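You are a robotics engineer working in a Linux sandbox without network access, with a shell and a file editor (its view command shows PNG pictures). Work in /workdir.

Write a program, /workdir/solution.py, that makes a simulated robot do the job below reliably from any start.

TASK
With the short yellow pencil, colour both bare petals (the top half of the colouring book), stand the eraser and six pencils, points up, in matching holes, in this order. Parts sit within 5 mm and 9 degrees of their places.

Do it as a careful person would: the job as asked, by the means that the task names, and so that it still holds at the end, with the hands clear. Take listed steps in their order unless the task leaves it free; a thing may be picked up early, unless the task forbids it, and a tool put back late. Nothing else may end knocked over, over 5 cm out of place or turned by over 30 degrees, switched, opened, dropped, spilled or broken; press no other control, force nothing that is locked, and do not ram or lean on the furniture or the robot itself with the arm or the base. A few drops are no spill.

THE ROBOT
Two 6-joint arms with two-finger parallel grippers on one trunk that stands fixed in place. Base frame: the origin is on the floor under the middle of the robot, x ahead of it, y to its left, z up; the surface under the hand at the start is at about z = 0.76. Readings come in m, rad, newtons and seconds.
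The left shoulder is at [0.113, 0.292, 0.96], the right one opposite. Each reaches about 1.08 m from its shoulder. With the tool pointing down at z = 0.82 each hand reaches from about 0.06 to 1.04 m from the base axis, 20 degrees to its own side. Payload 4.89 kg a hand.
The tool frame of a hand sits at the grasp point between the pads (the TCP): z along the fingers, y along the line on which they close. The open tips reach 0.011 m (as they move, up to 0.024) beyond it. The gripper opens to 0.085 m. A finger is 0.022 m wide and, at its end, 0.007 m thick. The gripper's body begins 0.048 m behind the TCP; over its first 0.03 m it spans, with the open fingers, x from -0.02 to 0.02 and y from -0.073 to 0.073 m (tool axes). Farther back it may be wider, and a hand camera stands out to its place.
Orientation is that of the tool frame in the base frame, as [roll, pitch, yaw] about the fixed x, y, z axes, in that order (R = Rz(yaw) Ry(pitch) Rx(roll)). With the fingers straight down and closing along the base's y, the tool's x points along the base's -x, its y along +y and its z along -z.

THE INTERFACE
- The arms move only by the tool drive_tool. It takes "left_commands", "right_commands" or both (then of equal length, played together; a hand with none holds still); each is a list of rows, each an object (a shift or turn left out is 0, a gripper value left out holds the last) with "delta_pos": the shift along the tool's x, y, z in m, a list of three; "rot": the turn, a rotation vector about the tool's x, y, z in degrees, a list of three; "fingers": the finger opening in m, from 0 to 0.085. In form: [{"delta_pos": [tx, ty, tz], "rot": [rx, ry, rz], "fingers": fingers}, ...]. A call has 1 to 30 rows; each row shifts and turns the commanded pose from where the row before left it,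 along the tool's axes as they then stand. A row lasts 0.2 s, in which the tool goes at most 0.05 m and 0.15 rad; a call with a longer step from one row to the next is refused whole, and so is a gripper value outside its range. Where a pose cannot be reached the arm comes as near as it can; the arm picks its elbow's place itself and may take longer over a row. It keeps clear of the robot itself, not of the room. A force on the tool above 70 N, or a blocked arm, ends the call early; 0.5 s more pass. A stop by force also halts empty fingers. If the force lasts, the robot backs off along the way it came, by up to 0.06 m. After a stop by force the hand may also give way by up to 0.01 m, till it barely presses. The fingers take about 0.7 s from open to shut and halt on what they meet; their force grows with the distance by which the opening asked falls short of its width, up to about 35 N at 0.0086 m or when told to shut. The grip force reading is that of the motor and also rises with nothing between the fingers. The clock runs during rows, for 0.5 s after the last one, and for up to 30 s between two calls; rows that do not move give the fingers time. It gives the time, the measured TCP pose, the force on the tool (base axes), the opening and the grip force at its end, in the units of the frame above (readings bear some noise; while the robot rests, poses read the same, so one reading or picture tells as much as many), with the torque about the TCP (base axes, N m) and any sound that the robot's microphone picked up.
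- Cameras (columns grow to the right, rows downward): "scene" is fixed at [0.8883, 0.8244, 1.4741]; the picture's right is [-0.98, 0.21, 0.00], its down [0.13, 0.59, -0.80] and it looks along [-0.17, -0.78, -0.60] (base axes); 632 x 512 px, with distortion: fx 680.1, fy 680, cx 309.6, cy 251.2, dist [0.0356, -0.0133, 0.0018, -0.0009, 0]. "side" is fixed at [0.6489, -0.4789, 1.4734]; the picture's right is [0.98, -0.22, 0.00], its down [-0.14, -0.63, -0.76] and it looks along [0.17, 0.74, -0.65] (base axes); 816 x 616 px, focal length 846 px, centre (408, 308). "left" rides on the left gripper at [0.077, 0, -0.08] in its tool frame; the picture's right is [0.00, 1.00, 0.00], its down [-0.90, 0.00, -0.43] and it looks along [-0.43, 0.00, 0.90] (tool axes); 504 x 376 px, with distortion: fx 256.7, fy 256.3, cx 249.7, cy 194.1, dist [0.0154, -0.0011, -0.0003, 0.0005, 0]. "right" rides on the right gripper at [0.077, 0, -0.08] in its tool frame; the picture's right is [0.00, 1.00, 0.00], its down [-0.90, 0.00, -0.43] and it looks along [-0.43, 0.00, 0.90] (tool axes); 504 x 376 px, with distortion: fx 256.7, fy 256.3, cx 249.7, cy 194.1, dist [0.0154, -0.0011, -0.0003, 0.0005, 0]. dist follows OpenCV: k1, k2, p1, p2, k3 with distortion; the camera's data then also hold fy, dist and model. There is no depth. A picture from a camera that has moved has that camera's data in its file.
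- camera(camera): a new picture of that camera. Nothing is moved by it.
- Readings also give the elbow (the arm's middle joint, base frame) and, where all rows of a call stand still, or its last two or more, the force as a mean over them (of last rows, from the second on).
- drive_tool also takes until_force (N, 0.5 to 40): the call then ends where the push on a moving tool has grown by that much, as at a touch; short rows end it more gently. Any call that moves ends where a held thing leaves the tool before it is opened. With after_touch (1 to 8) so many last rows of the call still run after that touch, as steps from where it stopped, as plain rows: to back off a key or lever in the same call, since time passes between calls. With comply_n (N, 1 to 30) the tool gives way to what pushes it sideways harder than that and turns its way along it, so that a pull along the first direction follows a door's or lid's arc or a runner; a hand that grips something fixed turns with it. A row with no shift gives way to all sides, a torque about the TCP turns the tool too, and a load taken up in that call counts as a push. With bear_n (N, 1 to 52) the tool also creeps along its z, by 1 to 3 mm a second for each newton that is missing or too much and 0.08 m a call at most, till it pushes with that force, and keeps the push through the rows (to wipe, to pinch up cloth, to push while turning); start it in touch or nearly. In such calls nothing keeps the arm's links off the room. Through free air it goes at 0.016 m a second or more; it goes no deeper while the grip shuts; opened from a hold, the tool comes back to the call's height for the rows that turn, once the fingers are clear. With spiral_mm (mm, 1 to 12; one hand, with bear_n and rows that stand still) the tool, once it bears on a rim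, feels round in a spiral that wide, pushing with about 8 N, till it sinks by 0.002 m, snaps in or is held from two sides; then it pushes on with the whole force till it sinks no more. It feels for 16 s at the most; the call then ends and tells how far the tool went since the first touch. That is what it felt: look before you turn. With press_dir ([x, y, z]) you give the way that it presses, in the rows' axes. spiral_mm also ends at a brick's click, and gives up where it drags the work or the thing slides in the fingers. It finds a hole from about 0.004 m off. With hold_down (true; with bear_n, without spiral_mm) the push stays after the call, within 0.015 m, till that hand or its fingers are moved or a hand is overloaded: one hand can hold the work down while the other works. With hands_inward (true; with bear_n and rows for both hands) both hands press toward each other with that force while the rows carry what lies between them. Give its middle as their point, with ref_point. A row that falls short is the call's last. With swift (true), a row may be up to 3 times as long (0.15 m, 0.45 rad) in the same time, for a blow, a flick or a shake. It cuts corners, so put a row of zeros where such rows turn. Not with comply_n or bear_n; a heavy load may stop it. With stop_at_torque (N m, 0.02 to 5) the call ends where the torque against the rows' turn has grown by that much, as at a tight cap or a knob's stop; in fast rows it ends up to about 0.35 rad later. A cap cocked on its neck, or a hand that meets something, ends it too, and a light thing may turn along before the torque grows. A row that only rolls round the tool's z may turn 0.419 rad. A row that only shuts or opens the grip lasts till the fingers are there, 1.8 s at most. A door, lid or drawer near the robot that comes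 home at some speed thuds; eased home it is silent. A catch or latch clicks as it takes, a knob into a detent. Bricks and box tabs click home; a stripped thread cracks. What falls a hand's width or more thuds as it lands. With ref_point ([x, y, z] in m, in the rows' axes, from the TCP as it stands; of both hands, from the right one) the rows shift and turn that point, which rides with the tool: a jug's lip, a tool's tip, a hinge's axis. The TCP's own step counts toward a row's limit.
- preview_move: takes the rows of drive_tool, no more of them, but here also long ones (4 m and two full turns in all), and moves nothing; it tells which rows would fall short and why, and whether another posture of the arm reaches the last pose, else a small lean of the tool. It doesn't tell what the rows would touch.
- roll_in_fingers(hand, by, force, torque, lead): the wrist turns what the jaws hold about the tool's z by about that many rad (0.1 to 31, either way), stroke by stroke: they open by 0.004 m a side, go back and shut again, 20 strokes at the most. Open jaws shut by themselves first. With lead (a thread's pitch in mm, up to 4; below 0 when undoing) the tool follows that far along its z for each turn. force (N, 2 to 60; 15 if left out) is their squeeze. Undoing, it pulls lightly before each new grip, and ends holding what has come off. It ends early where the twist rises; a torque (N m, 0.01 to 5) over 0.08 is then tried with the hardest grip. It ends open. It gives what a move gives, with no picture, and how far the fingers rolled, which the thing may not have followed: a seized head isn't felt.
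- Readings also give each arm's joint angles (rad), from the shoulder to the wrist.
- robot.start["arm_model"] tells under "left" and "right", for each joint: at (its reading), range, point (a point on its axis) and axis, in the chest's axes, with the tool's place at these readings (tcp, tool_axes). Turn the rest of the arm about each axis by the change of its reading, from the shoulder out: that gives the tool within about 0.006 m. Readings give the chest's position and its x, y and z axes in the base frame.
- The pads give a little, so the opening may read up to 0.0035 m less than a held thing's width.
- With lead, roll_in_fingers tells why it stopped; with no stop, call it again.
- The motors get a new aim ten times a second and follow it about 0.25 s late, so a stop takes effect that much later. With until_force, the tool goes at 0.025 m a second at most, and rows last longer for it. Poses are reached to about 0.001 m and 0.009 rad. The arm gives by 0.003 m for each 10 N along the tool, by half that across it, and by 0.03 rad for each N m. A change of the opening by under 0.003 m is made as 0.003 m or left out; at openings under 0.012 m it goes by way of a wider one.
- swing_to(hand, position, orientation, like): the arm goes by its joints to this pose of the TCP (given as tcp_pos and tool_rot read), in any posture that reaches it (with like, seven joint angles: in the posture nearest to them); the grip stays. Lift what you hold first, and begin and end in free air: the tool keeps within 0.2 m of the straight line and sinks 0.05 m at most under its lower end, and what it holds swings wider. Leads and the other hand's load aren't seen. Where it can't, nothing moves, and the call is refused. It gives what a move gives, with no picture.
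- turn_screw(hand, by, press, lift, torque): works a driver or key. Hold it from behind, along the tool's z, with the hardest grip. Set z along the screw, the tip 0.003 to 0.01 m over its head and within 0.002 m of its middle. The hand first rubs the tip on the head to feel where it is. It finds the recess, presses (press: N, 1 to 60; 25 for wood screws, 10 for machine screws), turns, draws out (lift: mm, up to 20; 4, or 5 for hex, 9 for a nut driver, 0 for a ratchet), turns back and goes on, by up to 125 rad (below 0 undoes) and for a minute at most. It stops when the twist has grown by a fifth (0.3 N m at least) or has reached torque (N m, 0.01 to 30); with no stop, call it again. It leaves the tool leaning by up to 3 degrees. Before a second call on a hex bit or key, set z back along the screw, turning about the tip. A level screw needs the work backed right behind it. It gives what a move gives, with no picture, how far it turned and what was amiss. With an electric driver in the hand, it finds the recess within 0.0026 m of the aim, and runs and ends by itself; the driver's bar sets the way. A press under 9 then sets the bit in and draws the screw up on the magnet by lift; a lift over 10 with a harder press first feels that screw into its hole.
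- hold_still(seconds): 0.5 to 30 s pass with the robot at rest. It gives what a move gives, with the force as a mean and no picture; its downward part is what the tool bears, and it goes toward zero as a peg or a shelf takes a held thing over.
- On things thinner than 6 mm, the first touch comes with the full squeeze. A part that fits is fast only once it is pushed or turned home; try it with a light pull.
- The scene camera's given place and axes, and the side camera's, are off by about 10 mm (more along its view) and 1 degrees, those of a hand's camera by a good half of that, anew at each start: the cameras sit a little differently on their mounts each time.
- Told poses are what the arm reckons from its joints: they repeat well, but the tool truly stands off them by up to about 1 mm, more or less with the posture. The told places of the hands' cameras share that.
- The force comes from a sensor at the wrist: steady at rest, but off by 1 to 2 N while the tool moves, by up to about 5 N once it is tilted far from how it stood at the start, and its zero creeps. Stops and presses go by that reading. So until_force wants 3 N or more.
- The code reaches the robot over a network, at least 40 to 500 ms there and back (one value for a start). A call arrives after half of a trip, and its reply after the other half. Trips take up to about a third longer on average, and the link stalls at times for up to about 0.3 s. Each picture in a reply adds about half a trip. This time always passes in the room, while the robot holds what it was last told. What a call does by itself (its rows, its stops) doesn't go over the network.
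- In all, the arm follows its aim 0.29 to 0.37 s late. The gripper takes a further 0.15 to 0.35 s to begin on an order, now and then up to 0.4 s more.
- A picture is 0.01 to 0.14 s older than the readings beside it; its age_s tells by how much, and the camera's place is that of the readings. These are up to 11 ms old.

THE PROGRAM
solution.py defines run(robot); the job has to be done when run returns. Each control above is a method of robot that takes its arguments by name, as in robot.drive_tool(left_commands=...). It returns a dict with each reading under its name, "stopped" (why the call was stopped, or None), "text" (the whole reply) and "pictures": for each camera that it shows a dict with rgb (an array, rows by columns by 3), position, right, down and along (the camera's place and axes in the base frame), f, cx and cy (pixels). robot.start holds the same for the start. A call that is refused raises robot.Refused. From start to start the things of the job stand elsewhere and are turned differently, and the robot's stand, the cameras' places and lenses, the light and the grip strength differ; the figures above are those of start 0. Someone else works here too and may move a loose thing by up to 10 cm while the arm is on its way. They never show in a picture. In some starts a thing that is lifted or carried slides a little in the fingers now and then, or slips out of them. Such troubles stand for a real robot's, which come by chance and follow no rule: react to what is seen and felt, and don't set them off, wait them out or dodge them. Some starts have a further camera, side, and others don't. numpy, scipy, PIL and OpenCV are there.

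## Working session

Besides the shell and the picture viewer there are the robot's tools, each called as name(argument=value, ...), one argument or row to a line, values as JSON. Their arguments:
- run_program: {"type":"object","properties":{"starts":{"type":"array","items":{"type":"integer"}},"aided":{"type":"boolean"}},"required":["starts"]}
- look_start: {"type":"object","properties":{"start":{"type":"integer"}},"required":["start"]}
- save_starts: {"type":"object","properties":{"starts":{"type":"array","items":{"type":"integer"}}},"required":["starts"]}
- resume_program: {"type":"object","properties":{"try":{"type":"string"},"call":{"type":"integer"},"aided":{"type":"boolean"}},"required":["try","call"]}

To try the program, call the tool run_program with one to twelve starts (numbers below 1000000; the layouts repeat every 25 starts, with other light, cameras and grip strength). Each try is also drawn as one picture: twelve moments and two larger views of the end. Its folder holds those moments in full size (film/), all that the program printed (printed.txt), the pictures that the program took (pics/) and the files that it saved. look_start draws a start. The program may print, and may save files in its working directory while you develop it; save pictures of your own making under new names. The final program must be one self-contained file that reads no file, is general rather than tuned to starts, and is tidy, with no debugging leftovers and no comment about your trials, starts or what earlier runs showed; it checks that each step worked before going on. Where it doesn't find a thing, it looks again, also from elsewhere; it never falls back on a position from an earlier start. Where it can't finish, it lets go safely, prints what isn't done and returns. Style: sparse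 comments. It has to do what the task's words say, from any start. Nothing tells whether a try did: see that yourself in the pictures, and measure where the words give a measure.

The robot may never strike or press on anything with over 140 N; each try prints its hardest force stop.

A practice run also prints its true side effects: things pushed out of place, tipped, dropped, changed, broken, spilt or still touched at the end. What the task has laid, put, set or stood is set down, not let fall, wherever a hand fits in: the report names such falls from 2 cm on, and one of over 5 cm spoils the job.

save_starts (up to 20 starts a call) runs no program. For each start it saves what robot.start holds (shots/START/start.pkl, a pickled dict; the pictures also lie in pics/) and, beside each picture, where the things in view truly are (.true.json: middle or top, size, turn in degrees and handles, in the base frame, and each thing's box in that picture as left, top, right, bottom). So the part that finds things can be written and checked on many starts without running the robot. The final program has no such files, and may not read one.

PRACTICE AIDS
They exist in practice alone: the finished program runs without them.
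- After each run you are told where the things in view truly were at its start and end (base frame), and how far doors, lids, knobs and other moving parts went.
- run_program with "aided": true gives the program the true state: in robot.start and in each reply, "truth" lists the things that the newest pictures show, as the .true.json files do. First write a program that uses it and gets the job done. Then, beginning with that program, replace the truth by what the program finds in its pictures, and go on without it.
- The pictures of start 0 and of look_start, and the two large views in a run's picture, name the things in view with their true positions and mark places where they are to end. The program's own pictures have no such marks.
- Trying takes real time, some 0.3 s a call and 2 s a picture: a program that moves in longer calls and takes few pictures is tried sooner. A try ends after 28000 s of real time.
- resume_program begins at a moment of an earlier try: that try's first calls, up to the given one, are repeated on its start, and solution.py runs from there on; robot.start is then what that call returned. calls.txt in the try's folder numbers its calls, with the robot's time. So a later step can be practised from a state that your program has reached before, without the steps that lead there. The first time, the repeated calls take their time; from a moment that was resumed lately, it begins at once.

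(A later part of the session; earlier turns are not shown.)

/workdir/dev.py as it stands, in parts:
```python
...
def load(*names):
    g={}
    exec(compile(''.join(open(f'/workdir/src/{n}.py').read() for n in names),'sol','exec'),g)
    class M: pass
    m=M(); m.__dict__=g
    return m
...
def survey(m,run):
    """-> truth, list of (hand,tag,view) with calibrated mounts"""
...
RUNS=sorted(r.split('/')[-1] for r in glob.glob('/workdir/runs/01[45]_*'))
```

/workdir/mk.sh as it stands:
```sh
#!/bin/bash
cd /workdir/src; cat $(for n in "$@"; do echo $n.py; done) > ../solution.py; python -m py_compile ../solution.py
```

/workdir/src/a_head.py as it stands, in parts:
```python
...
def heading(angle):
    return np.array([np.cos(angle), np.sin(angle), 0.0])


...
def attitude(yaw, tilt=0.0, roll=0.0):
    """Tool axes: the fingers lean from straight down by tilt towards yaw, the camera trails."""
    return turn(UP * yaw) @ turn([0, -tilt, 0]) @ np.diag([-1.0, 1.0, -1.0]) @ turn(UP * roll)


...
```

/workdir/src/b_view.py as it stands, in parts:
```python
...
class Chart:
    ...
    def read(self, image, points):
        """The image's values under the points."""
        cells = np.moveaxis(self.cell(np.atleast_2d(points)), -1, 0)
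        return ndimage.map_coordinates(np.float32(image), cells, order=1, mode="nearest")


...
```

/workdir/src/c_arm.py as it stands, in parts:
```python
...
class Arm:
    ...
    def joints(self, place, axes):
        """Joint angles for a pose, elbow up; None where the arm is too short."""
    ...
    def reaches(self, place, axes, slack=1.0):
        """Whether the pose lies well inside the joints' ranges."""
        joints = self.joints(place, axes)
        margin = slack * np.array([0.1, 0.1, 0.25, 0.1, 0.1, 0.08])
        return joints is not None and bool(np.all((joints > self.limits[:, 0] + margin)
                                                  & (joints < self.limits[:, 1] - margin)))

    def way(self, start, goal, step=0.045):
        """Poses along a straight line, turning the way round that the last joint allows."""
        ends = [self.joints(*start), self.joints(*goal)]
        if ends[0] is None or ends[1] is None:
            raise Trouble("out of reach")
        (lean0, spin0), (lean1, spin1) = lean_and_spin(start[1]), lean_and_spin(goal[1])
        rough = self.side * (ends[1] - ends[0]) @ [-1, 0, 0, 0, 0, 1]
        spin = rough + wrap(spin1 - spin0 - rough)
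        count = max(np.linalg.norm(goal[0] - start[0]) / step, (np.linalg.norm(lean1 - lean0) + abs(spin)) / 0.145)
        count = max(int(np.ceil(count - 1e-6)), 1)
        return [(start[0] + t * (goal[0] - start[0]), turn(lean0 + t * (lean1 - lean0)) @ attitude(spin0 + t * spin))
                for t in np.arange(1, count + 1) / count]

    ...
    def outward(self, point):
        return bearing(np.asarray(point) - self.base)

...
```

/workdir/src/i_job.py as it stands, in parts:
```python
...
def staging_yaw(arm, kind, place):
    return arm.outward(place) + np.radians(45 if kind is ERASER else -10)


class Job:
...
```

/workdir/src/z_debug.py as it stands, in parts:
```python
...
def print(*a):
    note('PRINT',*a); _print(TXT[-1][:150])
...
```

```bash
        yellow = ramp(yellowness(colours), 0.2, 0.5) * (count > 0) * (self.desk.covered(chart.points, None, 0.005) == 0)
        yellow = blur(yellow, 8)
        if yellow.max() < 0.25:
            raise Trouble("the flower is not in sight")
        return chart.place(np.unravel_index(yellow.argmax(), yellow.shape))

    def sight(self, kind, view, near):
        """Look for a lying thing in one picture, at the height that it turns out to have."""
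        for size in (0.3, 0.14):
            chart = Chart([*near[:2], self.desk.floor(near) + kind.thickness / 2], (size, size), size / 400 + 0.0002)
            if view is None or not self.desk.spot(kind, *view.sample(chart.points), chart):
                return False
            near = self.desk.lying[kind].place
        return True

    def search(self, kind, near=None):
        """Look for a thing round a place, then over the whole desk."""
        self.desk.lying.pop(kind, None)
        if near is not None:
            arm = self.use(self.left if self.left.reaches(near + UP * 0.14, attitude(0)) else self.right)
            if self.sight(kind, arm.look_at(near, 0.27, arm.outward(near)), near):
                return
        if not self.take_stock(self.sweep(self.left) + self.sweep(self.right), [kind]):
            raise Trouble(f"the {kind.name} is not in sight")

    # moving lying things

    def best_grasp(self, arm, kind, grasps):
        """The reachable grasp with the most room round the hand, or None."""
        thing, obstacles, points = self.desk.lying[kind], self.desk.obstacles(kind), hand_points(gap_for(kind))
        costs = {}
        for grasp in grasps:
            place, axes = grasp_pose(kind, thing, grasp)
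            on_body = -kind.length / 2 + 0.01 < grasp.offset < kind.length / 2 - 0.012
            if on_body and arm.reaches(place, axes) and arm.reaches(np.r_[place[:2], CRUISE], axes):
                wrist = place - HAND_LENGTH * axes[:, 2]
                rearward = (wrist - self.holder.pose[:3]) @ heading(self.holder.facing())
                costs[grasp] = (self.desk.crowding(obstacles, place + points @ axes.T)
                                + 40 * abs(grasp.offset) + 2.5 * abs(grasp.tilt) + 8 * ramp(rearward, -0.12, 0.0)
                                + 0.15 * abs(wrap(thing.yaw + grasp.spin - arm.outward(place)))
                                + sum(2.5 + 3 * (grasp == other) for *case, other in self.failed
                                      if case == [arm, kind] and other.offset == grasp.offset))
        return min(costs, key=costs.get, default=None)

    def pick(self, arm, kind, grasps, hover=CRUISE):
        """Look at a lying thing from above, feel down beside it and take it."""
        self.use(arm)
        for _ in range(4):
            expected, grasp = self.desk.lying[kind], self.best_grasp(arm, kind, grasps)
            if grasp is None:
                raise Trouble(f"no way to take the {kind.name}")
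            place, axes = grasp_pose(kind, expected, grasp)
            arm.travel(np.r_[place[:2], hover], axes, WIDE)
            if not self.sight(kind, arm.look(), expected.place):
                self.search(kind, expected.place)
                raise Trouble(f"the {kind.name} was not there")
            thing = self.desk.lying[kind]
            if np.linalg.norm(thing.place - expected.place) < 0.008 and abs(wrap(thing.yaw - expected.yaw)) < 0.2:
                break
        else:
            raise Trouble(f"the {kind.name} does not keep its place")

        place, axes = grasp_pose(kind, thing, grasp)
        arm.move((np.r_[place[:2], hover], axes), opening=gap_for(kind))
        self.failed.append([arm, kind, grasp])
        touched = arm.lower(hover - place[2] - 0.03, step=0.005) or arm.lower(0.04, step=0.0017)
        if not touched or arm.place[2] - place[2] > 0.0055:
            raise Trouble(f"no room beside the {kind.name}")
        lift = 0.0012 * (kind is ERASER)
        if lift:
            arm.shift(UP * lift)
        width = arm.grip(0)
        if not kind.width - 0.004 < width < kind.width + 0.002:
            arm.grip(gap_for(kind))
            raise Trouble(f"missed the {kind.name}")
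        self.failed.pop()
        butt = axes.T @ (thing.place - heading(thing.yaw) * kind.length / 2 - place - UP * lift)
        arm.load = Load(kind, butt * [1, 0, 1], axes.T @ heading(thing.yaw))
        del self.desk.lying[kind]
        arm.shift(UP * 0.012, step=0.006)

    def lay(self, arm, spot, yaw):
        """Set the held thing down flat, with its head towards yaw."""
        kind, butt, axis = arm.load
        tilt = np.arctan(axis[2] / -axis[0])
        axes = attitude(yaw + np.pi * (axis[0] > 0), tilt)
        middle = spot + UP * kind.thickness / 2
        place = middle - axes @ (butt + axis * kind.length / 2)
        arm.travel(place + UP * 0.025, axes)
        if not arm.lower(0.035, step=0.002):
            raise Trouble("the desk was not felt")
        if arm.place[2] > place[2] + 0.005:
            arm.lower(arm.place[2] - place[2] + 0.002, force=10)
        arm.grip(gap_for(kind))
        arm.load = None
        self.desk.lying[kind] = Sighting(middle, yaw, 1.0, 1.0)
        arm.shift(UP * 0.03, step=0.015)

    def shared_spot(self, kind=None):
        def usable(place):
            return all(arm.reaches(place + UP * height, attitude(arm.outward(place)), 2.0)
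                       for arm in self.arms for height in (0.02, 0.14))
        return self.desk.bare_spot(usable, kind)

    def hand_over(self, arm, kind, yaw):
        """Move a thing to where both arms reach it."""
        spot = self.shared_spot(kind)
        self.pick(arm, kind, GRASPS)
        self.lay(arm, spot, yaw)

    # colouring

    def hold_book(self):
        """Press on the cover with two spread finger tips, clear of the loose things and of the flower."""
        arm, desk, flower = self.left, self.desk, self.colouring.middle
        obstacles, points = desk.obstacles(None), hand_points(0.06)
        margin = depth_inside(desk.book) * desk.chart.step
        options = []
        for point in desk.chart.points[::5, ::5][margin[::5, ::5] > 0.02]:
            if point[1] < flower[1] + 0.085:
                continue
            for askew in (-0.2, 0.2, -0.6):
                axes = attitude(arm.outward(point) + askew, np.radians(22))
                place = np.r_[point[:2], arm.page] - axes @ [0.011, 0, finger_reach(0.06)]
                tips = point + np.outer([0.034, -0.034], axes[:, 1])
                if desk.chart.read(margin, tips).min() > 0.008 and arm.reaches(place, axes):
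                    crowding = desk.crowding(obstacles, place + UP * 0.002 + points @ axes.T)
                    options.append((crowding + 20 * abs(point[1] - flower[1] - 0.11) + 10 * abs(point[0] - flower[0] + 0.08)
                                    + abs(askew + 0.2), place, axes))
        for _, place, axes in sorted(options, key=lambda option: option[0])[::4][:4]:
            arm.travel(np.r_[place[:2], CRUISE], axes, 0.06)
            touched = arm.lower(CRUISE - place[2] - 0.015, step=0.005) or arm.lower(0.025, force=5, step=0.002)
            if touched and arm.place[2] < place[2] + 0.004:
                arm.send([{}] * 5, bear_n=15, hold_down=True, press_dir=(axes.T @ -UP).tolist())
                arm.place, arm.axes = arm.pose()
                return
        raise Trouble("no place to hold the book")

    def colour(self):
        arm, grasps = self.right, [Grasp(YELLOW.length / 2 - LEVER, np.pi, 0.0)]
        if YELLOW not in self.desk.lying:
            self.search(YELLOW, self.colouring.middle)
        if not self.suits_drawing(grasps[0]):
            helper = self.right if self.best_grasp(self.right, YELLOW, GRASPS) else self.left
            self.hand_over(helper, YELLOW, np.radians(200))
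        self.pick(arm, YELLOW, grasps)
        tip = arm.load.butt + arm.load.axis * YELLOW.length
        arm.travel(self.colouring.middle + [-0.02, -0.03, 0.14], attitude(self.colouring.yaw, Colouring.LEAN))
        self.hold_book()
        self.colouring.fill(tip)
        self.coloured = True
        arm.rise()
        self.left.rise()
        self.unload(arm)

    def suits_drawing(self, grasp):
        """Whether the yellow pencil lies flat and free for the grip that drawing needs."""
        thing = self.desk.lying[YELLOW]
        place, axes = grasp_pose(YELLOW, thing, grasp)
        ends = [self.desk.floor(thing.place + way * heading(thing.yaw) * YELLOW.length / 2) for way in (1, -1)]
        crowding = self.desk.crowding(self.desk.obstacles(YELLOW), place + hand_points(gap_for(YELLOW)) @ axes.T)
        untried = [self.right, YELLOW, grasp] not in self.failed or crowding == 0
        return ends[0] == ends[1] and crowding < 1 and untried and self.best_grasp(self.right, YELLOW, [grasp])

    # standing things in the holder

    def can_upend(self, place):
        arm = self.left
        for kind in (ERASER, YELLOW):
            yaw = staging_yaw(arm, kind, place)
            for axes in (attitude(yaw, -SLANT), attitude(yaw, SLANT), attitude(arm.outward(place) - SLANT, SLANT),
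                         attitude(yaw + np.pi, 0.6), attitude(yaw + np.pi, -0.6)):
                if not all(arm.reaches(place + UP * height + heading(yaw) * 0.03, axes, 1.3) for height in (0.02, 0.14)):
                    return False
        return True

    def upend(self, kind):
        """Take a thing by its head end, stand it on the desk and take it anew with a firm grip."""
        arm, yaw = self.left, staging_yaw(self.left, kind, self.stage)
        self.pick(arm, kind, [Grasp(kind.length / 2 - (0.013 if kind is ERASER else 0.026), 0.0, -SLANT)], TABLE + 0.09)
        by_corners, butt = arm.width() > 0.0074, arm.load.butt
        arm.shift(UP * 0.04)
        axes = attitude(yaw, SLANT)
        arm.move((self.stage + UP * 0.04 - axes @ butt, axes))
        self.check_load(arm, arm.look())
        arm.shift(-UP * 0.025, step=0.015)
        if not arm.lower(0.025, force=3, step=0.001):
            raise Trouble(f"the {kind.name} did not meet the desk")
        foot = arm.carried(butt)
        foot[2] = np.clip(foot[2], TABLE - 0.001, TABLE + 0.001)
        arm.grip(gap_for(kind) + 0.003)
        arm.load = None
        if kind is ERASER:
            arm.shift(-heading(yaw) * 0.04 + UP * 0.03)
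            axes = attitude(yaw - np.pi / 2, np.radians(40))
            place = foot + UP * 0.056 - axes @ [0, 0, 0.014]
            arm.move((arm.place + UP * 0.04, axes), (place - axes[:, 2] * 0.04, axes), opening=0.03)
            arm.move((place, axes))
        else:
            axes = attitude(yaw - np.radians(30) * by_corners, SLANT)
            place = foot + UP * (kind.length - 0.024) - axes @ [-0.0053, 0, 0.0188]
            arm.move((place, axes), step=0.003)
        seen, _ = silhouette(arm.look(), kind, foot, UP)
        width = arm.grip(0) if seen > 0.1 else 0.0
        if not kind.thickness - 0.004 < width < kind.thickness + 0.002:
            arm.grip(gap_for(kind) + 0.003)
            arm.shift(-heading(bearing(axes[:, 2])) * 0.03)
            raise Trouble(f"the {kind.name} did not stay upright")
        arm.load = Load(kind, axes.T @ (foot - arm.pose()[0]) * [1, 0, 1], axes.T @ UP)
        arm.shift(UP * 0.04, step=0.02)
        self.check_load(arm, arm.look())

    def check_load(self, arm, view):
        kind, butt, axis = arm.load
        return silhouette(view, kind, arm.carried(butt), arm.pose()[1] @ axis)

    def insert(self, kind):
        """Feel the held thing into its hole, let go and see that it stands."""
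        arm, holder, butt = self.left, self.holder, self.left.load.butt

        def over(height):
            if kind is ERASER:
                axes = attitude(holder.facing(), np.radians(40))
            else:
                axes = attitude(holder.facing(np.radians(35)), SLANT)
            return holder.mouth(kind) + UP * height - axes @ butt, axes

        def sunk():
            return holder.pose[2] - arm.carried(butt)[2]

        arm.travel(*over(0.035))
        view, before = arm.look(), holder.pose
        if holder.refine([view]) < 0.3:
            holder.pose = before
        self.check_load(arm, view)
        arm.move(over(0.012), step=0.015)
        arm.lower(0.05)
        for radius in (4, 7):
            if sunk() < 0.018:
                arm.send([{}] * 2, bear_n=8, spiral_mm=radius, press_dir=(arm.axes.T @ -UP).tolist())
                arm.place, arm.axes = arm.pose()
                arm.lower(0.035)
        if sunk() < 0.018:
            raise Trouble(f"the {kind.name} did not go into its hole")
        arm.grip(0.022 if kind is ERASER else 0.012)
        arm.load = None
        back = -arm.axes[:, 2] * 0.05 if kind is ERASER else UP * 0.005 - heading(bearing(arm.axes[:, 2])) * 0.03
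        arm.shift(back, step=0.015)
        silhouette(arm.look(), kind, holder.mouth(kind), UP)
        self.stood.append(kind)
        top = holder.pose[2] - Holder.DEPTH + kind.length
        self.desk.build(holder.mouth(kind), holder.facing(), (kind.width + 0.002, kind.thickness + 0.002), top)

    def stow(self, kind):
        arm, yaw = self.left, staging_yaw(self.left, kind, self.stage)
        if kind not in self.desk.lying:
            self.search(kind, self.stage)
        thing = self.desk.lying[kind]
        if np.linalg.norm((thing.place - self.stage)[:2]) > 0.02 or abs(wrap(thing.yaw - yaw)) > 0.25:
            if not self.best_grasp(arm, kind, GRASPS):
                self.hand_over(self.right, kind, np.radians(20))
            self.pick(arm, kind, GRASPS)
            self.lay(arm, self.stage, yaw)
        self.upend(kind)
        self.insert(kind)

    def run(self):
        if self.attempt(3, self.survey):
            self.attempt(8, self.colour)
            for kind in self.holder.order:
                self.attempt(8, self.stow, kind)
        for arm in self.arms:
            self.attempt(2, arm.park)
        missing = [] if self.coloured else ["colouring the petals"]
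        missing += [f"standing the {kind.name}" for kind in [ERASER] + PENCILS if kind not in self.stood]
        print("Not done: " + ", ".join(missing) if missing else "Done.")


def run(robot):
    Job(robot).run()
E
cat > src/z_debug.py <<'E'


import pickle, sys, functools
np.set_printoptions(precision=4,suppress=True,linewidth=170)
LOG=[]; TXT=[]; CTX=[]; JOB=[None]; LAST={}
def note(*a):
    t=max(x.reading['time'] for x in JOB[0].arms)
    TXT.append('t%.0f '%t+'  '*len(CTX)+' '.join(str(x) for x in a))
_print=print
def print(*a):
    note('PRINT',*a); _print(TXT[-1][:150])
def nm(a):
    if isinstance(a,Kind): return a.tint
    if isinstance(a,Arm): return a.hand
    if isinstance(a,(float,np.floating)): return '%.4f'%a
    if isinstance(a,Grasp): return 'G(%.3f,%.0f,%.0f)'%(a.offset,np.degrees(a.spin),np.degrees(a.tilt))
    if isinstance(a,np.ndarray): return str(a) if a.size<7 else '#'
    if isinstance(a,tuple): return '('+','.join(nm(x) for x in a)+')'
    if isinstance(a,(bool,np.bool_,int,str)) or a is None: return str(a)
    return '.'
def trace(cls,name,ctx=False,extra=None):
    f=cls[name] if isinstance(cls,dict) else getattr(cls,name)
    @functools.wraps(f)
    def g(*a,**k):
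        if ctx: note('>',name,*[nm(x) for x in a[1:]]); CTX.append(name+' '+' '.join(nm(x) for x in a[1:] if isinstance(x,Kind)))
        try: r=f(*a,**k)
        finally:
            if ctx: CTX.pop()
        if not ctx: note(name,*[nm(x) for x in a if nm(x)!='.'],'->',nm(r),extra(*a) if extra else '')
        return r
    if isinstance(cls,dict): cls[name]=g
    else: setattr(cls,name,g)
def st(a,*_): return 'at %s F%s w%.4f'%(a.pose()[0],a.force(),a.width())+(' butt %s'%a.carried(a.load.butt) if a.load else '')
for n in 'survey pick lay upend insert hold_book colour search recover measure_holder'.split(): trace(Job,n,True)
for n in 'best_grasp find_flower find_book'.split(): trace(Job,n)
for n in ('lower','grip'): trace(Arm,n,extra=st)
trace(Desk,'bare_spot'); trace(Desk,'spot',extra=lambda d,k,*_:nm(tuple(d.lying[k])) if k in d.lying else '')
trace(Holder,'refine',extra=lambda h,*_:h.pose); trace(globals(),'silhouette'); trace(globals(),'measure_mount',extra=lambda v,m:(len(v),v[0].mount.error))
trace(Colouring,'draw',True); trace(Colouring,'correct_tip',extra=lambda c,*_:c.tip)
_cl=Colouring.look
def cl(self):
    r=_cl(self); note('gaps',[round(float(self.gaps(p,r)[1]),3) for p in self.petals],self.tip); LOG.append(('painted',np.uint8(r*255),self.petals,self.chart.origin.copy())); return r
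Colouring.look=cl
_send=Arm.send
def send(self,rows,**o):
    try: return _send(self,rows,**o)
    finally:
        s=self.reading['stopped']
        if s and "on the row's line" not in s: note('STOP',s[:110],st(self))
        if 'spiral_mm' in o: note([l for l in self.reading['text'].split('\n') if 'first touch' in l])
        if CTX and CTX[-1].startswith('draw'): note('F',self.force(),'z %.4f w %.4f'%(self.pose()[0][2],self.width()))
        if 'sound' in self.reading['text']: note([l for l in self.reading['text'].split('\n') if 'sound' in l])
Arm.send=send
def look(self):
    q=self.robot.camera(camera=self.hand); p=q['pictures'][self.hand]
    LOG.append(('view',self.hand,'/'.join(CTX),p,self.width(),q.get('truth'),self.load and tuple([self.load.kind.tint,*self.load[1:]]),self.reading['time']))
    names=[c.split()[-1].replace('sleeve','eraser') for c in CTX if len(c.split())>1]
    for t in q.get('truth') or []:
        if names and names[-1] in t['name'] and (t['name'].endswith('pencil') or 'eraser' in t['name']): note('TRUE',t['centre'],'yaw',t['yaw'],'tilt',t['tilt'],t['foot_top_z'],'view',len(LOG)-1)
    return View(p,self.mount,self.width())
Arm.look=look
def run(robot):
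    job=JOB[0]=Job(robot)
    try: job.run()
    finally:
        open('trace.txt','w').write('\n'.join(TXT)+'\n')
        d=job.desk
        pickle.dump(dict(start=robot.start,log=LOG,mounts={a.hand:(a.mount.error,a.mount.gain) for a in job.arms},desk=d and dict(origin=d.chart.origin,relief=d.relief,lids=d.lids,clutter=d.clutter,book=d.book)),open('log.pkl','wb'))
E
cat > mkd.sh <<'E'
#!/bin/bash
cd /workdir; ./mk.sh a_head b_view c_arm e_find f_holder g_desk d_petal h_colour i_job "$@"
E
chmod +x mkd.sh; ./mkd.sh z_debug; python - <<'E'
from dev import *
m=load('a_head','b_view','c_arm','e_find','f_holder','g_desk','d_petal','h_colour','i_job')
# lay(): does the tilt formula put the axis level with the head towards yaw?
for spin in (0,np.pi):
    for tilt in (-0.6,0,0.35):
        A=m.attitude(0.3+spin,tilt); axis=A.T@m.heading(0.3)
        t=np.arctan(axis[2]/-axis[0]); B=m.attitude(1.0+np.pi*(axis[0]>0),t); print(round(t,2),B@axis-m.heading(1.0))
A=m.attitude(0.3,0.785); axis=A.T@m.UP; t=np.arctan(axis[2]/-axis[0]); print(t,m.attitude(1.0+np.pi*(axis[0]>0),t)@axis-m.heading(1.0))
T,V,st=survey(m,RUNS[0]); B=np.array(T['top half of the colouring book']['centre'])+[-0.03,0,0]
class R: start=st
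j=m.Job(R); 
for y in np.arange(0.0,0.75,0.1): print('%.1f'%y,''.join('#' if j.can_upend(np.array([x,y,0.76])) else '.' for x in np.arange(0.3,0.9,0.02)))
E
```

```text
-0.6 [-0. -0. -0.]
0.0 [-0. -0.  0.]
0.35 [-0. -0.  0.]
-0.6 [-0.  0. -0.]
-0.0 [-0.  0.  0.]
0.35 [-0.  0.  0.]
-0.7857963267948965 [-0. -0.  0.]
0.0 ##############.................
0.1 .......###########.............
0.2 ..........##########...........
0.3 ............#########..........
0.4 .............#########.........
0.5 ............##########.........
0.6 ...........##########..........
0.7 ........###########............
```

```bash
cd /workdir; python - <<'E'
from dev import *
m=load('a_head','b_view','c_arm','e_find','f_holder','g_desk','d_petal','h_colour','i_job')
T,V,st=survey(m,RUNS[0])
class R: start=st
j=m.Job(R); a=j.left; print(a.limits.T,a.base)
for p in ([0.5,0.4,0.76],[0.45,0.3,0.76]):
  p=np.array(p)
  for kind in (m.ERASER,m.YELLOW):
    yaw=m.staging_yaw(a,kind,p)
    for n,ax in enumerate((m.attitude(yaw,-m.SLANT),m.attitude(yaw,m.SLANT),m.attitude(a.outward(p)-m.SLANT,m.SLANT),m.attitude(yaw+np.pi,.6),m.attitude(yaw+np.pi,-.6),m.attitude(yaw+np.pi))):
        for h in (0.02,0.14):
            q=p+m.UP*h+m.heading(yaw)*0.03
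            if not a.reaches(q,ax,1.3): print(p,kind.tint,n,h,a.joints(q,ax))
E
```

```text
[[-2.9671 -1.6581  0.0349 -1.1519 -2.9671 -3.0543]
 [ 2.9671  1.9548  2.8623  4.7648  2.9671  3.0543]] [0.06   0.4199 0.9601]
[0.5  0.4  0.76] sleeve 2 0.02 [-0.72    0.4755  2.539   3.0348  0.7856 -1.5422]
[0.5  0.4  0.76] yellow 1 0.02 [-0.4927  0.7535  2.6436  4.0449  1.0903 -0.5483]
[0.5  0.4  0.76] yellow 1 0.14 [-0.4927  0.1458  2.6578  3.4514  1.0903 -0.5483]
[0.5  0.4  0.76] yellow 2 0.02 [-0.6464  0.5052  2.5409  3.1394  0.7898 -1.4386]
[0.5  0.4  0.76] yellow 4 0.02 [-0.4183  0.5448  2.5957  3.643   1.2278  2.5924]
[0.5  0.4  0.76] yellow 4 0.14 [-0.4183  0.0337  2.5535  3.0897  1.2278  2.5924]
[0.45 0.3  0.76] sleeve 1 0.02 [0.187  0.7344 2.5825 3.9801 2.0279 0.5143]
[0.45 0.3  0.76] sleeve 1 0.14 [0.187  0.1913 2.597  3.4515 2.0279 0.5143]
[0.45 0.3  0.76] sleeve 2 0.02 [-0.5379  0.429   2.6219  3.0003  0.7867 -1.6425]
[0.45 0.3  0.76] sleeve 2 0.14 [-0.5379 -0.0717  2.5456  2.4232  0.7867 -1.6425]
[0.45 0.3  0.76] sleeve 4 0.02 [ 0.1193  0.5488  2.58    3.6409  1.8985 -2.6216]
[0.45 0.3  0.76] sleeve 4 0.14 [ 0.1193  0.05    2.5399  3.102   1.8985 -2.6216]
[0.45 0.3  0.76] yellow 1 0.02 [-0.309   0.8078  2.737   4.162   1.0493 -0.6121]
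[0.45 0.3  0.76] yellow 1 0.14 [-0.309   0.0631  2.7497  3.43    1.0493 -0.6121]
[0.45 0.3  0.76] yellow 2 0.02 [-0.4593  0.4655  2.6281  3.1214  0.7858 -1.5314]
[0.45 0.3  0.76] yellow 2 0.14 [-0.4593 -0.0521  2.5612  2.537   0.7858 -1.5314]
[0.45 0.3  0.76] yellow 4 0.02 [-0.2178  0.5456  2.6888  3.7197  1.2029  2.5431]
[0.45 0.3  0.76] yellow 4 0.14 [-0.2178 -0.0597  2.6372  3.0628  1.2029  2.5431]
```

```bash
cd /workdir; python - <<'E'
s=open('src/c_arm.py').read()
old=s[s.index("        margin = slack * np.array"):s.index("    def way(")]
s=s.replace(old,'''        low = self.limits[:, 0] + slack * np.array([0.1, 0.1, 0.25, 0.1, 0.1, 0.08])
        high = self.limits[:, 1] - slack * np.array([0.1, 0.1, 0.15, 0.1, 0.1, 0.08])
        return joints is not None and bool(np.all((joints > low) & (joints < high)))

''')
open('src/c_arm.py','w').write(s)
E
./mkd.sh z_debug
```

```text
(no output)
```

run_program(
  starts=[0,1],
  aided=true,
)

```text
start 0: the program ran to its end; ended at 1431 s after 690 calls; force stops 0; side effects: none; picture: runs/015_start0/film.png
truly, at the start (base frame, m): short yellow pencil middle [0.868, 0.254, 0.763], turned 178.0 degrees; top half of the colouring book middle [0.896, -0.031, 0.764], turned to -0.0 degrees (shut 0.0, open 178.0); white eraser middle [0.926, 0.187, 0.766], turned -119.0 degrees; short red pencil middle [0.775, 0.155, 0.763], turned -15.0 degrees; short green pencil middle [0.906, 0.133, 0.763], turned -179.0 degrees; short blue pencil middle [0.835, 0.212, 0.763], turned -6.0 degrees; short grey pencil middle [0.665, 0.207, 0.763], turned -112.0 degrees; worn orange pencil middle [0.733, 0.116, 0.763], turned 4.0 degrees; rubber stamp middle [0.81, 0.59, 0.798], turned -82.0 degrees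; pencil tin lid middle [0.823, 0.39, 0.778], turned to -0.0 degrees (shut 0.0, open 112.0); blue pencil tin middle [0.825, 0.39, 0.768], turned -90.0 degrees; pearl hair pin middle [0.793, -0.252, 0.763], turned -20.0 degrees; sharpener switch middle [0.842, -0.372, 0.87], slid to 0.0 (shut 0.0, open 0.016); electric pencil sharpener middle [0.815, -0.38, 0.812], turned -90.0 degrees; shavings drawer middle [0.797, -0.38, 0.784], slid to 0.0 (shut 0.0, open 0.042); pearl hair pin middle [0.882, -0.161, 0.763], turned -90.0 degrees
truly, at the end (base frame, m): short yellow pencil middle [1.009, 0.247, 0.814], turned -164.0 degrees; top half of the colouring book middle [0.899, -0.033, 0.764], turned to -0.0 degrees (shut 0.0, open 178.0); white eraser middle [1.034, 0.127, 0.801], turned -55.0 degrees; short red pencil middle [1.012, 0.227, 0.814], turned 85.0 degrees; short green pencil middle [1.016, 0.208, 0.814], turned 99.0 degrees; short blue pencil middle [1.02, 0.188, 0.814], turned 88.0 degrees; short grey pencil middle [1.025, 0.168, 0.814], turned 93.0 degrees; worn orange pencil middle [1.029, 0.149, 0.808], turned 170.0 degrees; rubber stamp middle [0.81, 0.59, 0.798], turned -82.0 degrees
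truly, parts that move: top half of the colouring book turns from 0 (shut) to 178 (open) degrees: -0 at the start, -0 to -0 on the way, -0 at the end; pencil tin lid turns from 0 (shut) to 112 (open) degrees: -0 at the start, -0 to -0 on the way, -0 at the end; sharpener switch slides from 0 (shut) to 16 (open) mm: 0 at the start, 0 to 0 on the way, 0 at the end; shavings drawer slides from 0 (shut) to 42 (open) mm: 0 at the start, 0 to 0 on the way, 0 at the end; ink pad lid turns from 0 (shut) to 112 (open) degrees: -0 at the start, -0 to -0 on the way, -0 at the end
t159 PRINT colour: missed the yellow pencil
t299 PRINT colour: it slipped from the fingers
t309   PRINT right hand: the arm fell short
t405 PRINT colour: it slipped from the fingers
t415   PRINT right hand: the arm fell short
t513 PRINT colour: it slipped from the fingers
t524   PRINT right hand: the arm fell short
t625 PRINT colour: it slipped from the fingers
t635   PRINT right hand: the arm fell short
t711 PRINT colour: the arm fell short
t748 PRINT colour: the arm fell short
t784 PRINT colour: the arm fell short
t1431 PRINT Done.

start 1: the program ran to its end; ended at 2300 s after 1130 calls; force stops 0; side effects: pencil green on the floor; picture: runs/015_start1/film.png
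truly, at the start (base frame, m): short yellow pencil middle [0.612, -0.134, 0.763], turned 122.0 degrees; top half of the colouring book middle [0.796, -0.231, 0.764], turned to -0.0 degrees (shut 0.0, open 178.0); white eraser middle [0.609, 0.13, 0.766], turned 142.0 degrees; short red pencil middle [0.718, 0.032, 0.763], turned -16.0 degrees; short green pencil middle [0.844, -0.029, 0.763], turned -120.0 degrees; short blue pencil middle [0.784, 0.04, 0.763], turned -89.0 degrees; short grey pencil middle [0.604, -0.003, 0.763], turned 100.0 degrees; worn orange pencil middle [0.78, -0.083, 0.765], turned -58.0 degrees; pencil tin lid middle [0.723, 0.19, 0.778], turned to -0.0 degrees (shut 0.0, open 112.0); rubber stamp middle [0.71, 0.39, 0.798], turned -82.0 degrees; blue pencil tin middle [0.725, 0.19, 0.768], turned -90.0 degrees; pearl hair pin middle [0.693, -0.452, 0.763], turned -20.0 degrees; pearl hair pin middle [0.782, -0.361, 0.763], turned -90.0 degrees; sharpener switch middle [0.742, -0.572, 0.87], slid to 0.0 (shut 0.0, open 0.016); white fabric blossom middle [0.792, -0.431, 0.769], turned -90.0 degrees; red fabric rose middle [0.832, -0.389, 0.783], turned -90.0 degrees
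truly, at the end (base frame, m): short yellow pencil middle [0.911, 0.042, 0.814], turned 112.0 degrees; top half of the colouring book middle [0.801, -0.235, 0.764], turned to -0.0 degrees (shut 0.0, open 178.0); white eraser middle [0.907, -0.081, 0.801], turned -75.0 degrees; short red pencil middle [0.91, 0.022, 0.814], turned 52.0 degrees; short green pencil middle [0.405, -0.65, 0.003], turned -128.0 degrees; short blue pencil middle [0.909, -0.018, 0.814], turned 9.0 degrees; short grey pencil middle [0.908, -0.037, 0.814], turned 73.0 degrees; worn orange pencil middle [0.906, -0.057, 0.808], turned 166.0 degrees; sharpener switch middle [0.742, -0.572, 0.87], slid to 0.0 (shut 0.0, open 0.016); electric pencil sharpener middle [0.715, -0.58, 0.812], turned -90.0 degrees; shavings drawer middle [0.697, -0.58, 0.784], slid to 0.0 (shut 0.0, open 0.042); pearl hair pin middle [0.693, -0.452, 0.763], turned -20.0 degrees; rubber stamp middle [0.71, 0.39, 0.798], turned -82.0 degrees; pearl hair pin middle [0.782, -0.361, 0.763], turned -90.0 degrees
truly, parts that move: top half of the colouring book turns from 0 (shut) to 178 (open) degrees: -0 at the start, -0 to -0 on the way, -0 at the end; pencil tin lid turns from 0 (shut) to 112 (open) degrees: -0 at the start, -0 to -0 on the way, -0 at the end; sharpener switch slides from 0 (shut) to 16 (open) mm: 0 at the start, 0 to 0 on the way, 0 at the end; shavings drawer slides from 0 (shut) to 42 (open) mm: 0 at the start, 0 to 0 on the way, 0 at the end; ink pad lid turns from 0 (shut) to 112 (open) degrees: -0 at the start, -0 to -0 on the way, -0 at the end
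t264 PRINT colour: it slipped from the fingers
t371 PRINT colour: it slipped from the fingers
t465 PRINT colour: it slipped from the fingers
t562 PRINT colour: it slipped from the fingers
t657 PRINT colour: it slipped from the fingers
t750 PRINT colour: it slipped from the fingers
t845 PRINT colour: it slipped from the fingers
t939 PRINT colour: it slipped from the fingers
t1253 PRINT stow: the grey pencil did not go into its hole
t1342 PRINT stow: the grey pencil did not go into its hole
t1430 PRINT stow: the grey pencil did not go into its hole
t1608 PRINT stow: the blue pencil did not go into its hole
t1695 PRINT stow: the blue pencil did not go into its hole
t1784 PRINT stow: the blue pencil did not go into its hole
t1865 PRINT stow: out of reach
t1865   PRINT right hand: out of reach
t1904 PRINT stow: the green pencil is not in sight
t1904   PRINT right hand: out of reach
t1942 PRINT stow: the green pencil is not in sight
t1942   PRINT right hand: out of reach
t1983 PRINT stow: the green pencil is not in sight
t1983   PRINT right hand: out of reach
t2024 PRINT stow: the green pencil is not in sight
t2024   PRINT right hand: out of reach
t2063 PRINT stow: the green pencil is not in sight
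t2063   PRINT right hand: out of reach
t2102 PRINT stow: the green pencil is not in sight
t2102   PRINT right hand: out of reach
t2142 PRINT stow: the green pencil is not in sight
t2142   PRINT right hand: out of reach
t2300 PRINT Not done: standing the green pencil
```

```bash
cd /workdir; ls runs | tail -4; cut -c1-190 runs/015_start0/trace.txt | sed -n 1,135p
```

```text
014_start7
014_start8
015_start0
015_start1
t0 > survey
t0   find_book -> [ 0.8577 -0.0715  0.76  ] 
t29   measure_mount [ 0.8545 -0.0442  0.76  ] -> (0.1392,#) (10, array([-0.0056,  0.0048,  0.0057, -0.0048,  0.0022, -0.0019]))
t80   measure_mount [ 0.8545 -0.0442  0.76  ] -> (0.1576,#) (17, array([-0.0027,  0.0017,  0.0057,  0.0037, -0.0051, -0.0015]))
t80   > measure_holder
t93     refine -> 0.7960 [1.0117 0.1832 0.7983 1.5694]
t93   spot sleeve # # -> True ([0.929 0.191 0.766],-2.0387,0.8130,0.6792)
t93   spot orange # # -> True ([0.7342 0.1173 0.7635],0.0617,1.2522,0.8478)
t93   spot blue # # -> True ([0.8361 0.2131 0.7635],-0.0967,0.4647,0.2667)
t93   spot green # # -> True ([0.9065 0.1337 0.7635],-3.1276,1.0300,0.8414)
t93   spot red # # -> True ([0.7757 0.1557 0.7635],-0.2692,1.0854,0.7627)
t93   spot yellow # # -> True ([0.8663 0.2546 0.7635],3.0986,1.1914,0.8159)
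t93   spot grey # # -> True ([0.6641 0.2078 0.7635],-1.9457,0.5879,0.4947)
t93   bare_spot -> [0.6145 0.5058 0.76  ] 
t93   find_flower -> [ 0.9505 -0.0472  0.7647] 
t93 > colour
t93   best_grasp right yellow -> None 
t93   bare_spot yellow -> [ 0.6245 -0.0542  0.76  ] 
t93   > pick left yellow .
t93     best_grasp left yellow -> G(-0.020,180,20) 
t111     TRUE [0.868, 0.254, 0.763] yaw 178.0 tilt 0 [0.76, 0.767] view 30
t111     spot yellow # # -> True ([0.8669 0.2549 0.7635],3.1016,1.2790,0.9556)
t111     spot yellow # # -> True ([0.8672 0.2549 0.7635],3.1016,1.3095,0.9771)
t118     lower left 0.0834 -> False at [0.889  0.2537 0.817 ] F[ 0.2  0.9 -0.3] w0.0157
t122     lower left 0.0400 -> True at [0.8891 0.2536 0.7871] F[0.4 1.  0.8] w0.0157
t124     grip left 0 -> 0.0080 at [0.889  0.2535 0.7871] F[0.6 0.9 0. ] w0.0080
t125   > lay left [ 0.6245 -0.0542  0.76  ] 3.4907
t134     lower left 0.0350 -> True at [ 0.6444 -0.0463  0.787 ] F[0.3 0.8 0.1] w0.0080 butt [ 0.6651 -0.0388  0.7639]
t135     grip left 0.0160 -> 0.0163 at [ 0.6444 -0.0463  0.787 ] F[0.2 0.7 0. ] w0.0163 butt [ 0.6651 -0.0388  0.7639]
t136   > pick right yellow .
t141     best_grasp right yellow -> G(0.014,180,0) 
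t145     TRUE [0.624, -0.054, 0.763] yaw -160.0 tilt 0 [0.76, 0.767] view 31
t145     spot yellow # # -> True ([ 0.6227 -0.0532  0.7635],-2.8044,1.2282,0.9511)
t145     spot yellow # # -> True ([ 0.6228 -0.0531  0.7635],-2.8054,1.2487,0.9668)
t152     lower right 0.0857 -> False at [ 0.6109 -0.0583  0.8135] F[ 0.4 -0.4  0.7] w0.0160
t156     lower right 0.0400 -> True at [ 0.6104 -0.0582  0.7847] F[1.  0.6 1.4] w0.0163
t158     grip right 0 -> 0.0000 at [ 0.6104 -0.0582  0.7846] F[1.1 0.2 1.2] w0.0000
t159     grip right 0.0160 -> 0.0160 at [ 0.6104 -0.0582  0.7847] F[0.4 0.5 1.3] w0.0160
t159 PRINT colour: missed the yellow pencil
t159 > recover
t161 > colour
t161   best_grasp right yellow -> G(0.014,180,0) 
t161   > pick right yellow .
t161     best_grasp right yellow -> G(0.014,180,0) 
t163     TRUE [0.574, 0.026, 0.763] yaw -168.0 tilt 0 [0.76, 0.767] view 32
t163     spot yellow # # -> True ([0.5725 0.0261 0.7635],-2.9352,1.1074,0.8473)
t163     spot yellow # # -> True ([0.5726 0.026  0.7635],-2.9372,1.1323,0.8685)
t163     best_grasp right yellow -> G(0.014,180,0) 
t165     TRUE [0.574, 0.026, 0.763] yaw -168.0 tilt 0 [0.76, 0.767] view 33
t165     spot yellow # # -> True ([0.5726 0.0261 0.7635],-2.9472,1.1546,0.8646)
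t165     spot yellow # # -> True ([0.5725 0.026  0.7635],-2.9442,1.1906,0.8972)
t172     lower right 0.0857 -> False at [0.5591 0.0228 0.813 ] F[ 0.6 -0.2  0.1] w0.0157
t176     lower right 0.0400 -> True at [0.5597 0.0227 0.7846] F[0.1 0.1 0.6] w0.0157
t178     grip right 0 -> 0.0080 at [0.5597 0.0227 0.7846] F[ 0.5 -0.4  0.5] w0.0080
t183   > hold_book
t194     lower left 0.0983 -> False at [0.8761 0.0531 0.8013] F[0.4 1.1 0.2] w0.0605
t197     lower left 0.0250 -> True at [0.8765 0.0525 0.7864] F[0.6 0.9 1.1] w0.0605
t202   gaps [1.0, 1.0] [ 0.03   -0.      0.0208]
t202   > draw #
t205     F [-1.1 -1.2  1.4] z 0.8093 w 0.0080
t206     F [-1.1 -0.8  1.3] z 0.8094 w 0.0080
t210     F [ 0.1 -0.8  2.4] z 0.8002 w 0.0080
t210     lower right 0.0180 -> True at [ 0.9421 -0.0467  0.8002] F[ 0.1 -0.8  2.4] w0.0080 butt [ 0.9987 -0.039   0.8234]
t213     F [-0.2  0.1  4.5] z 0.8002 w 0.0080
t215     F [0.1 0.3 3.4] z 0.8000 w 0.0080
t216     F [ 0.1 -0.4  1.6] z 0.8086 w 0.0080
t218   gaps [0.779, 1.0] [ 0.03   -0.      0.0208]
t218   correct_tip # # # -> True [0.0289 0.     0.0217]
t218   > draw #
t220     F [-0.1 -1.4  1.9] z 0.8095 w 0.0080
t221     F [-0.5 -1.7  1.9] z 0.8091 w 0.0080
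t225     F [-0.6 -1.6  1.8] z 0.8000 w 0.0080
t225     lower right 0.0180 -> True at [ 0.9424 -0.0559  0.8   ] F[-0.6 -1.6  1.8] w0.0080 butt [ 0.999  -0.0484  0.8232]
t228     F [ 0.1 -1.8  4.2] z 0.8002 w 0.0080
t231     F [-0.5 -2.5  4.1] z 0.8001 w 0.0080
t234     F [-0.5 -2.2  3.5] z 0.8000 w 0.0080
t236     F [-0.6 -0.1  3.2] z 0.8002 w 0.0080
t239     F [-1.3 -2.1  4. ] z 0.8001 w 0.0080
t240     F [-0.7 -1.2  1.8] z 0.8085 w 0.0080
t242   gaps [0.789, 0.062] [0.0288 0.     0.0216]
t242   correct_tip # # # -> True [0.0289 0.0002 0.0215]
t242   > draw #
t244     F [-0.6 -0.3  2. ] z 0.8090 w 0.0080
t245     F [-0.2 -0.6  1.9] z 0.8087 w 0.0080
t249     F [-1.3 -1.3  1.9] z 0.8002 w 0.0080
t249     lower right 0.0180 -> True at [ 0.9412 -0.0467  0.8002] F[-1.3 -1.3  1.9] w0.0080 butt [ 0.9978 -0.0391  0.8234]
t252     F [-1.2 -0.6  3.8] z 0.8000 w 0.0080
t255     F [-0.1  0.6  3.8] z 0.8000 w 0.0080
t258     F [0.1 0.6 3.8] z 0.8001 w 0.0080
t261     F [-0.7 -2.   3.5] z 0.8000 w 0.0080
t264     F [0.9 0.8 4.3] z 0.8001 w 0.0080
t265     F [-0.5 -1.4  1.6] z 0.8085 w 0.0080
t268   gaps [0.042, 0.07] [0.029  0.0002 0.0216]
t268   correct_tip # # # -> True [0.0293 0.0003 0.0214]
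t268   > draw #
t270     F [-0.9 -0.6  1.5] z 0.8098 w 0.0080
t271     F [-0.5 -0.2  1.7] z 0.8095 w 0.0080
t275     F [-0.1 -0.7  2.3] z 0.8000 w 0.0080
t275     lower right 0.0180 -> True at [ 0.9418 -0.051   0.8   ] F[-0.1 -0.7  2.3] w0.0080 butt [ 0.9984 -0.0433  0.8232]
t277     F [-1.4 -0.3  3.6] z 0.8000 w 0.0080
t279     F [-0.4 -2.3  4.3] z 0.8000 w 0.0080
t280     F [-0.6 -0.6  1.4] z 0.8083 w 0.0080
t282   gaps [0.032, 0.011] [0.0292 0.0003 0.0212]
t282   > draw #
t284     F [ 0.2 -0.5  1.6] z 0.8090 w 0.0080
t285     F [-0.2 -0.8  1.7] z 0.8087 w 0.0080
t289     F [-0.4 -0.9  2.2] z 0.8000 w 0.0080
t289     lower right 0.0180 -> True at [ 0.9424 -0.0493  0.8   ] F[-0.4 -0.9  2.2] w0.0080 butt [ 0.999  -0.0416  0.823 ]
t291     F [-1.4 -1.5  3.7] z 0.7998 w 0.0080
t293     F [-0.4 -2.3  4. ] z 0.7999 w 0.0080
t294     F [-0.3 -0.9  1.4] z 0.8086 w 0.0080
t296   gaps [0.007, 0.026] [0.0292 0.0003 0.0212]
t299   STOP stopped in row 3 (left hand): the held thing left the tool; the commanded pose is now the measured one at [0.8772 0.0523 0.8635] F[ 0.7  0.7 -0.5] w0.0605
t299 PRINT colour: it slipped from the fingers
t299 > recover
t300   bare_spot None -> [ 0.6245 -0.0542  0.76  ] 
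t304   > lay right [ 0.6245 -0.0542  0.76  ] 0.4002
t309   PRINT right hand: the arm fell short
t309 > colour
t309   > search yellow [ 0.9344 -0.0509  0.7647]
t314     TRUE [0.641, -0.063, 0.763] yaw 63.0 tilt 120 [0.758, 0.769] view 46
t314     spot yellow # # -> False 
t322     TRUE [0.641, -0.063, 0.763] yaw 63.0 tilt 120 [0.758, 0.769] view 47
t324     TRUE [0.641, -0.063, 0.763] yaw 63.0 tilt 120 [0.758, 0.769] view 48
t326     TRUE [0.641, -0.063, 0.763] yaw 63.0 tilt 120 [0.758, 0.769] view 49
t328     TRUE [0.641, -0.063, 0.763] yaw 63.0 tilt 120 [0.758, 0.769] view 50
t330     TRUE [0.641, -0.063, 0.763] yaw 63.0 tilt 120 [0.758, 0.769] view 51
t332     TRUE [0.641, -0.063, 0.763] yaw 63.0 tilt 120 [0.758, 0.769] view 52
t334     TRUE [0.641, -0.063, 0.763] yaw 63.0 tilt 120 [0.758, 0.769] view 53
t336     TRUE [0.641, -0.063, 0.763] yaw 63.0 tilt 120 [0.758, 0.769] view 54
t338     TRUE [0.641, -0.063, 0.763] yaw 63.0 tilt 120 [0.758, 0.769] view 55
t340     TRUE [0.641, -0.063, 0.763] yaw 63.0 tilt 120 [0.758, 0.769] view 56
t342     TRUE [0.641, -0.063, 0.763] yaw 63.0 tilt 120 [0.758, 0.769] view 57
t350     TRUE [0.641, -0.063, 0.763] yaw 63.0 tilt 120 [0.758, 0.769] view 58
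t352     TRUE [0.641, -0.063, 0.763] yaw 63.0 tilt 120 [0.758, 0.769] view 59
```

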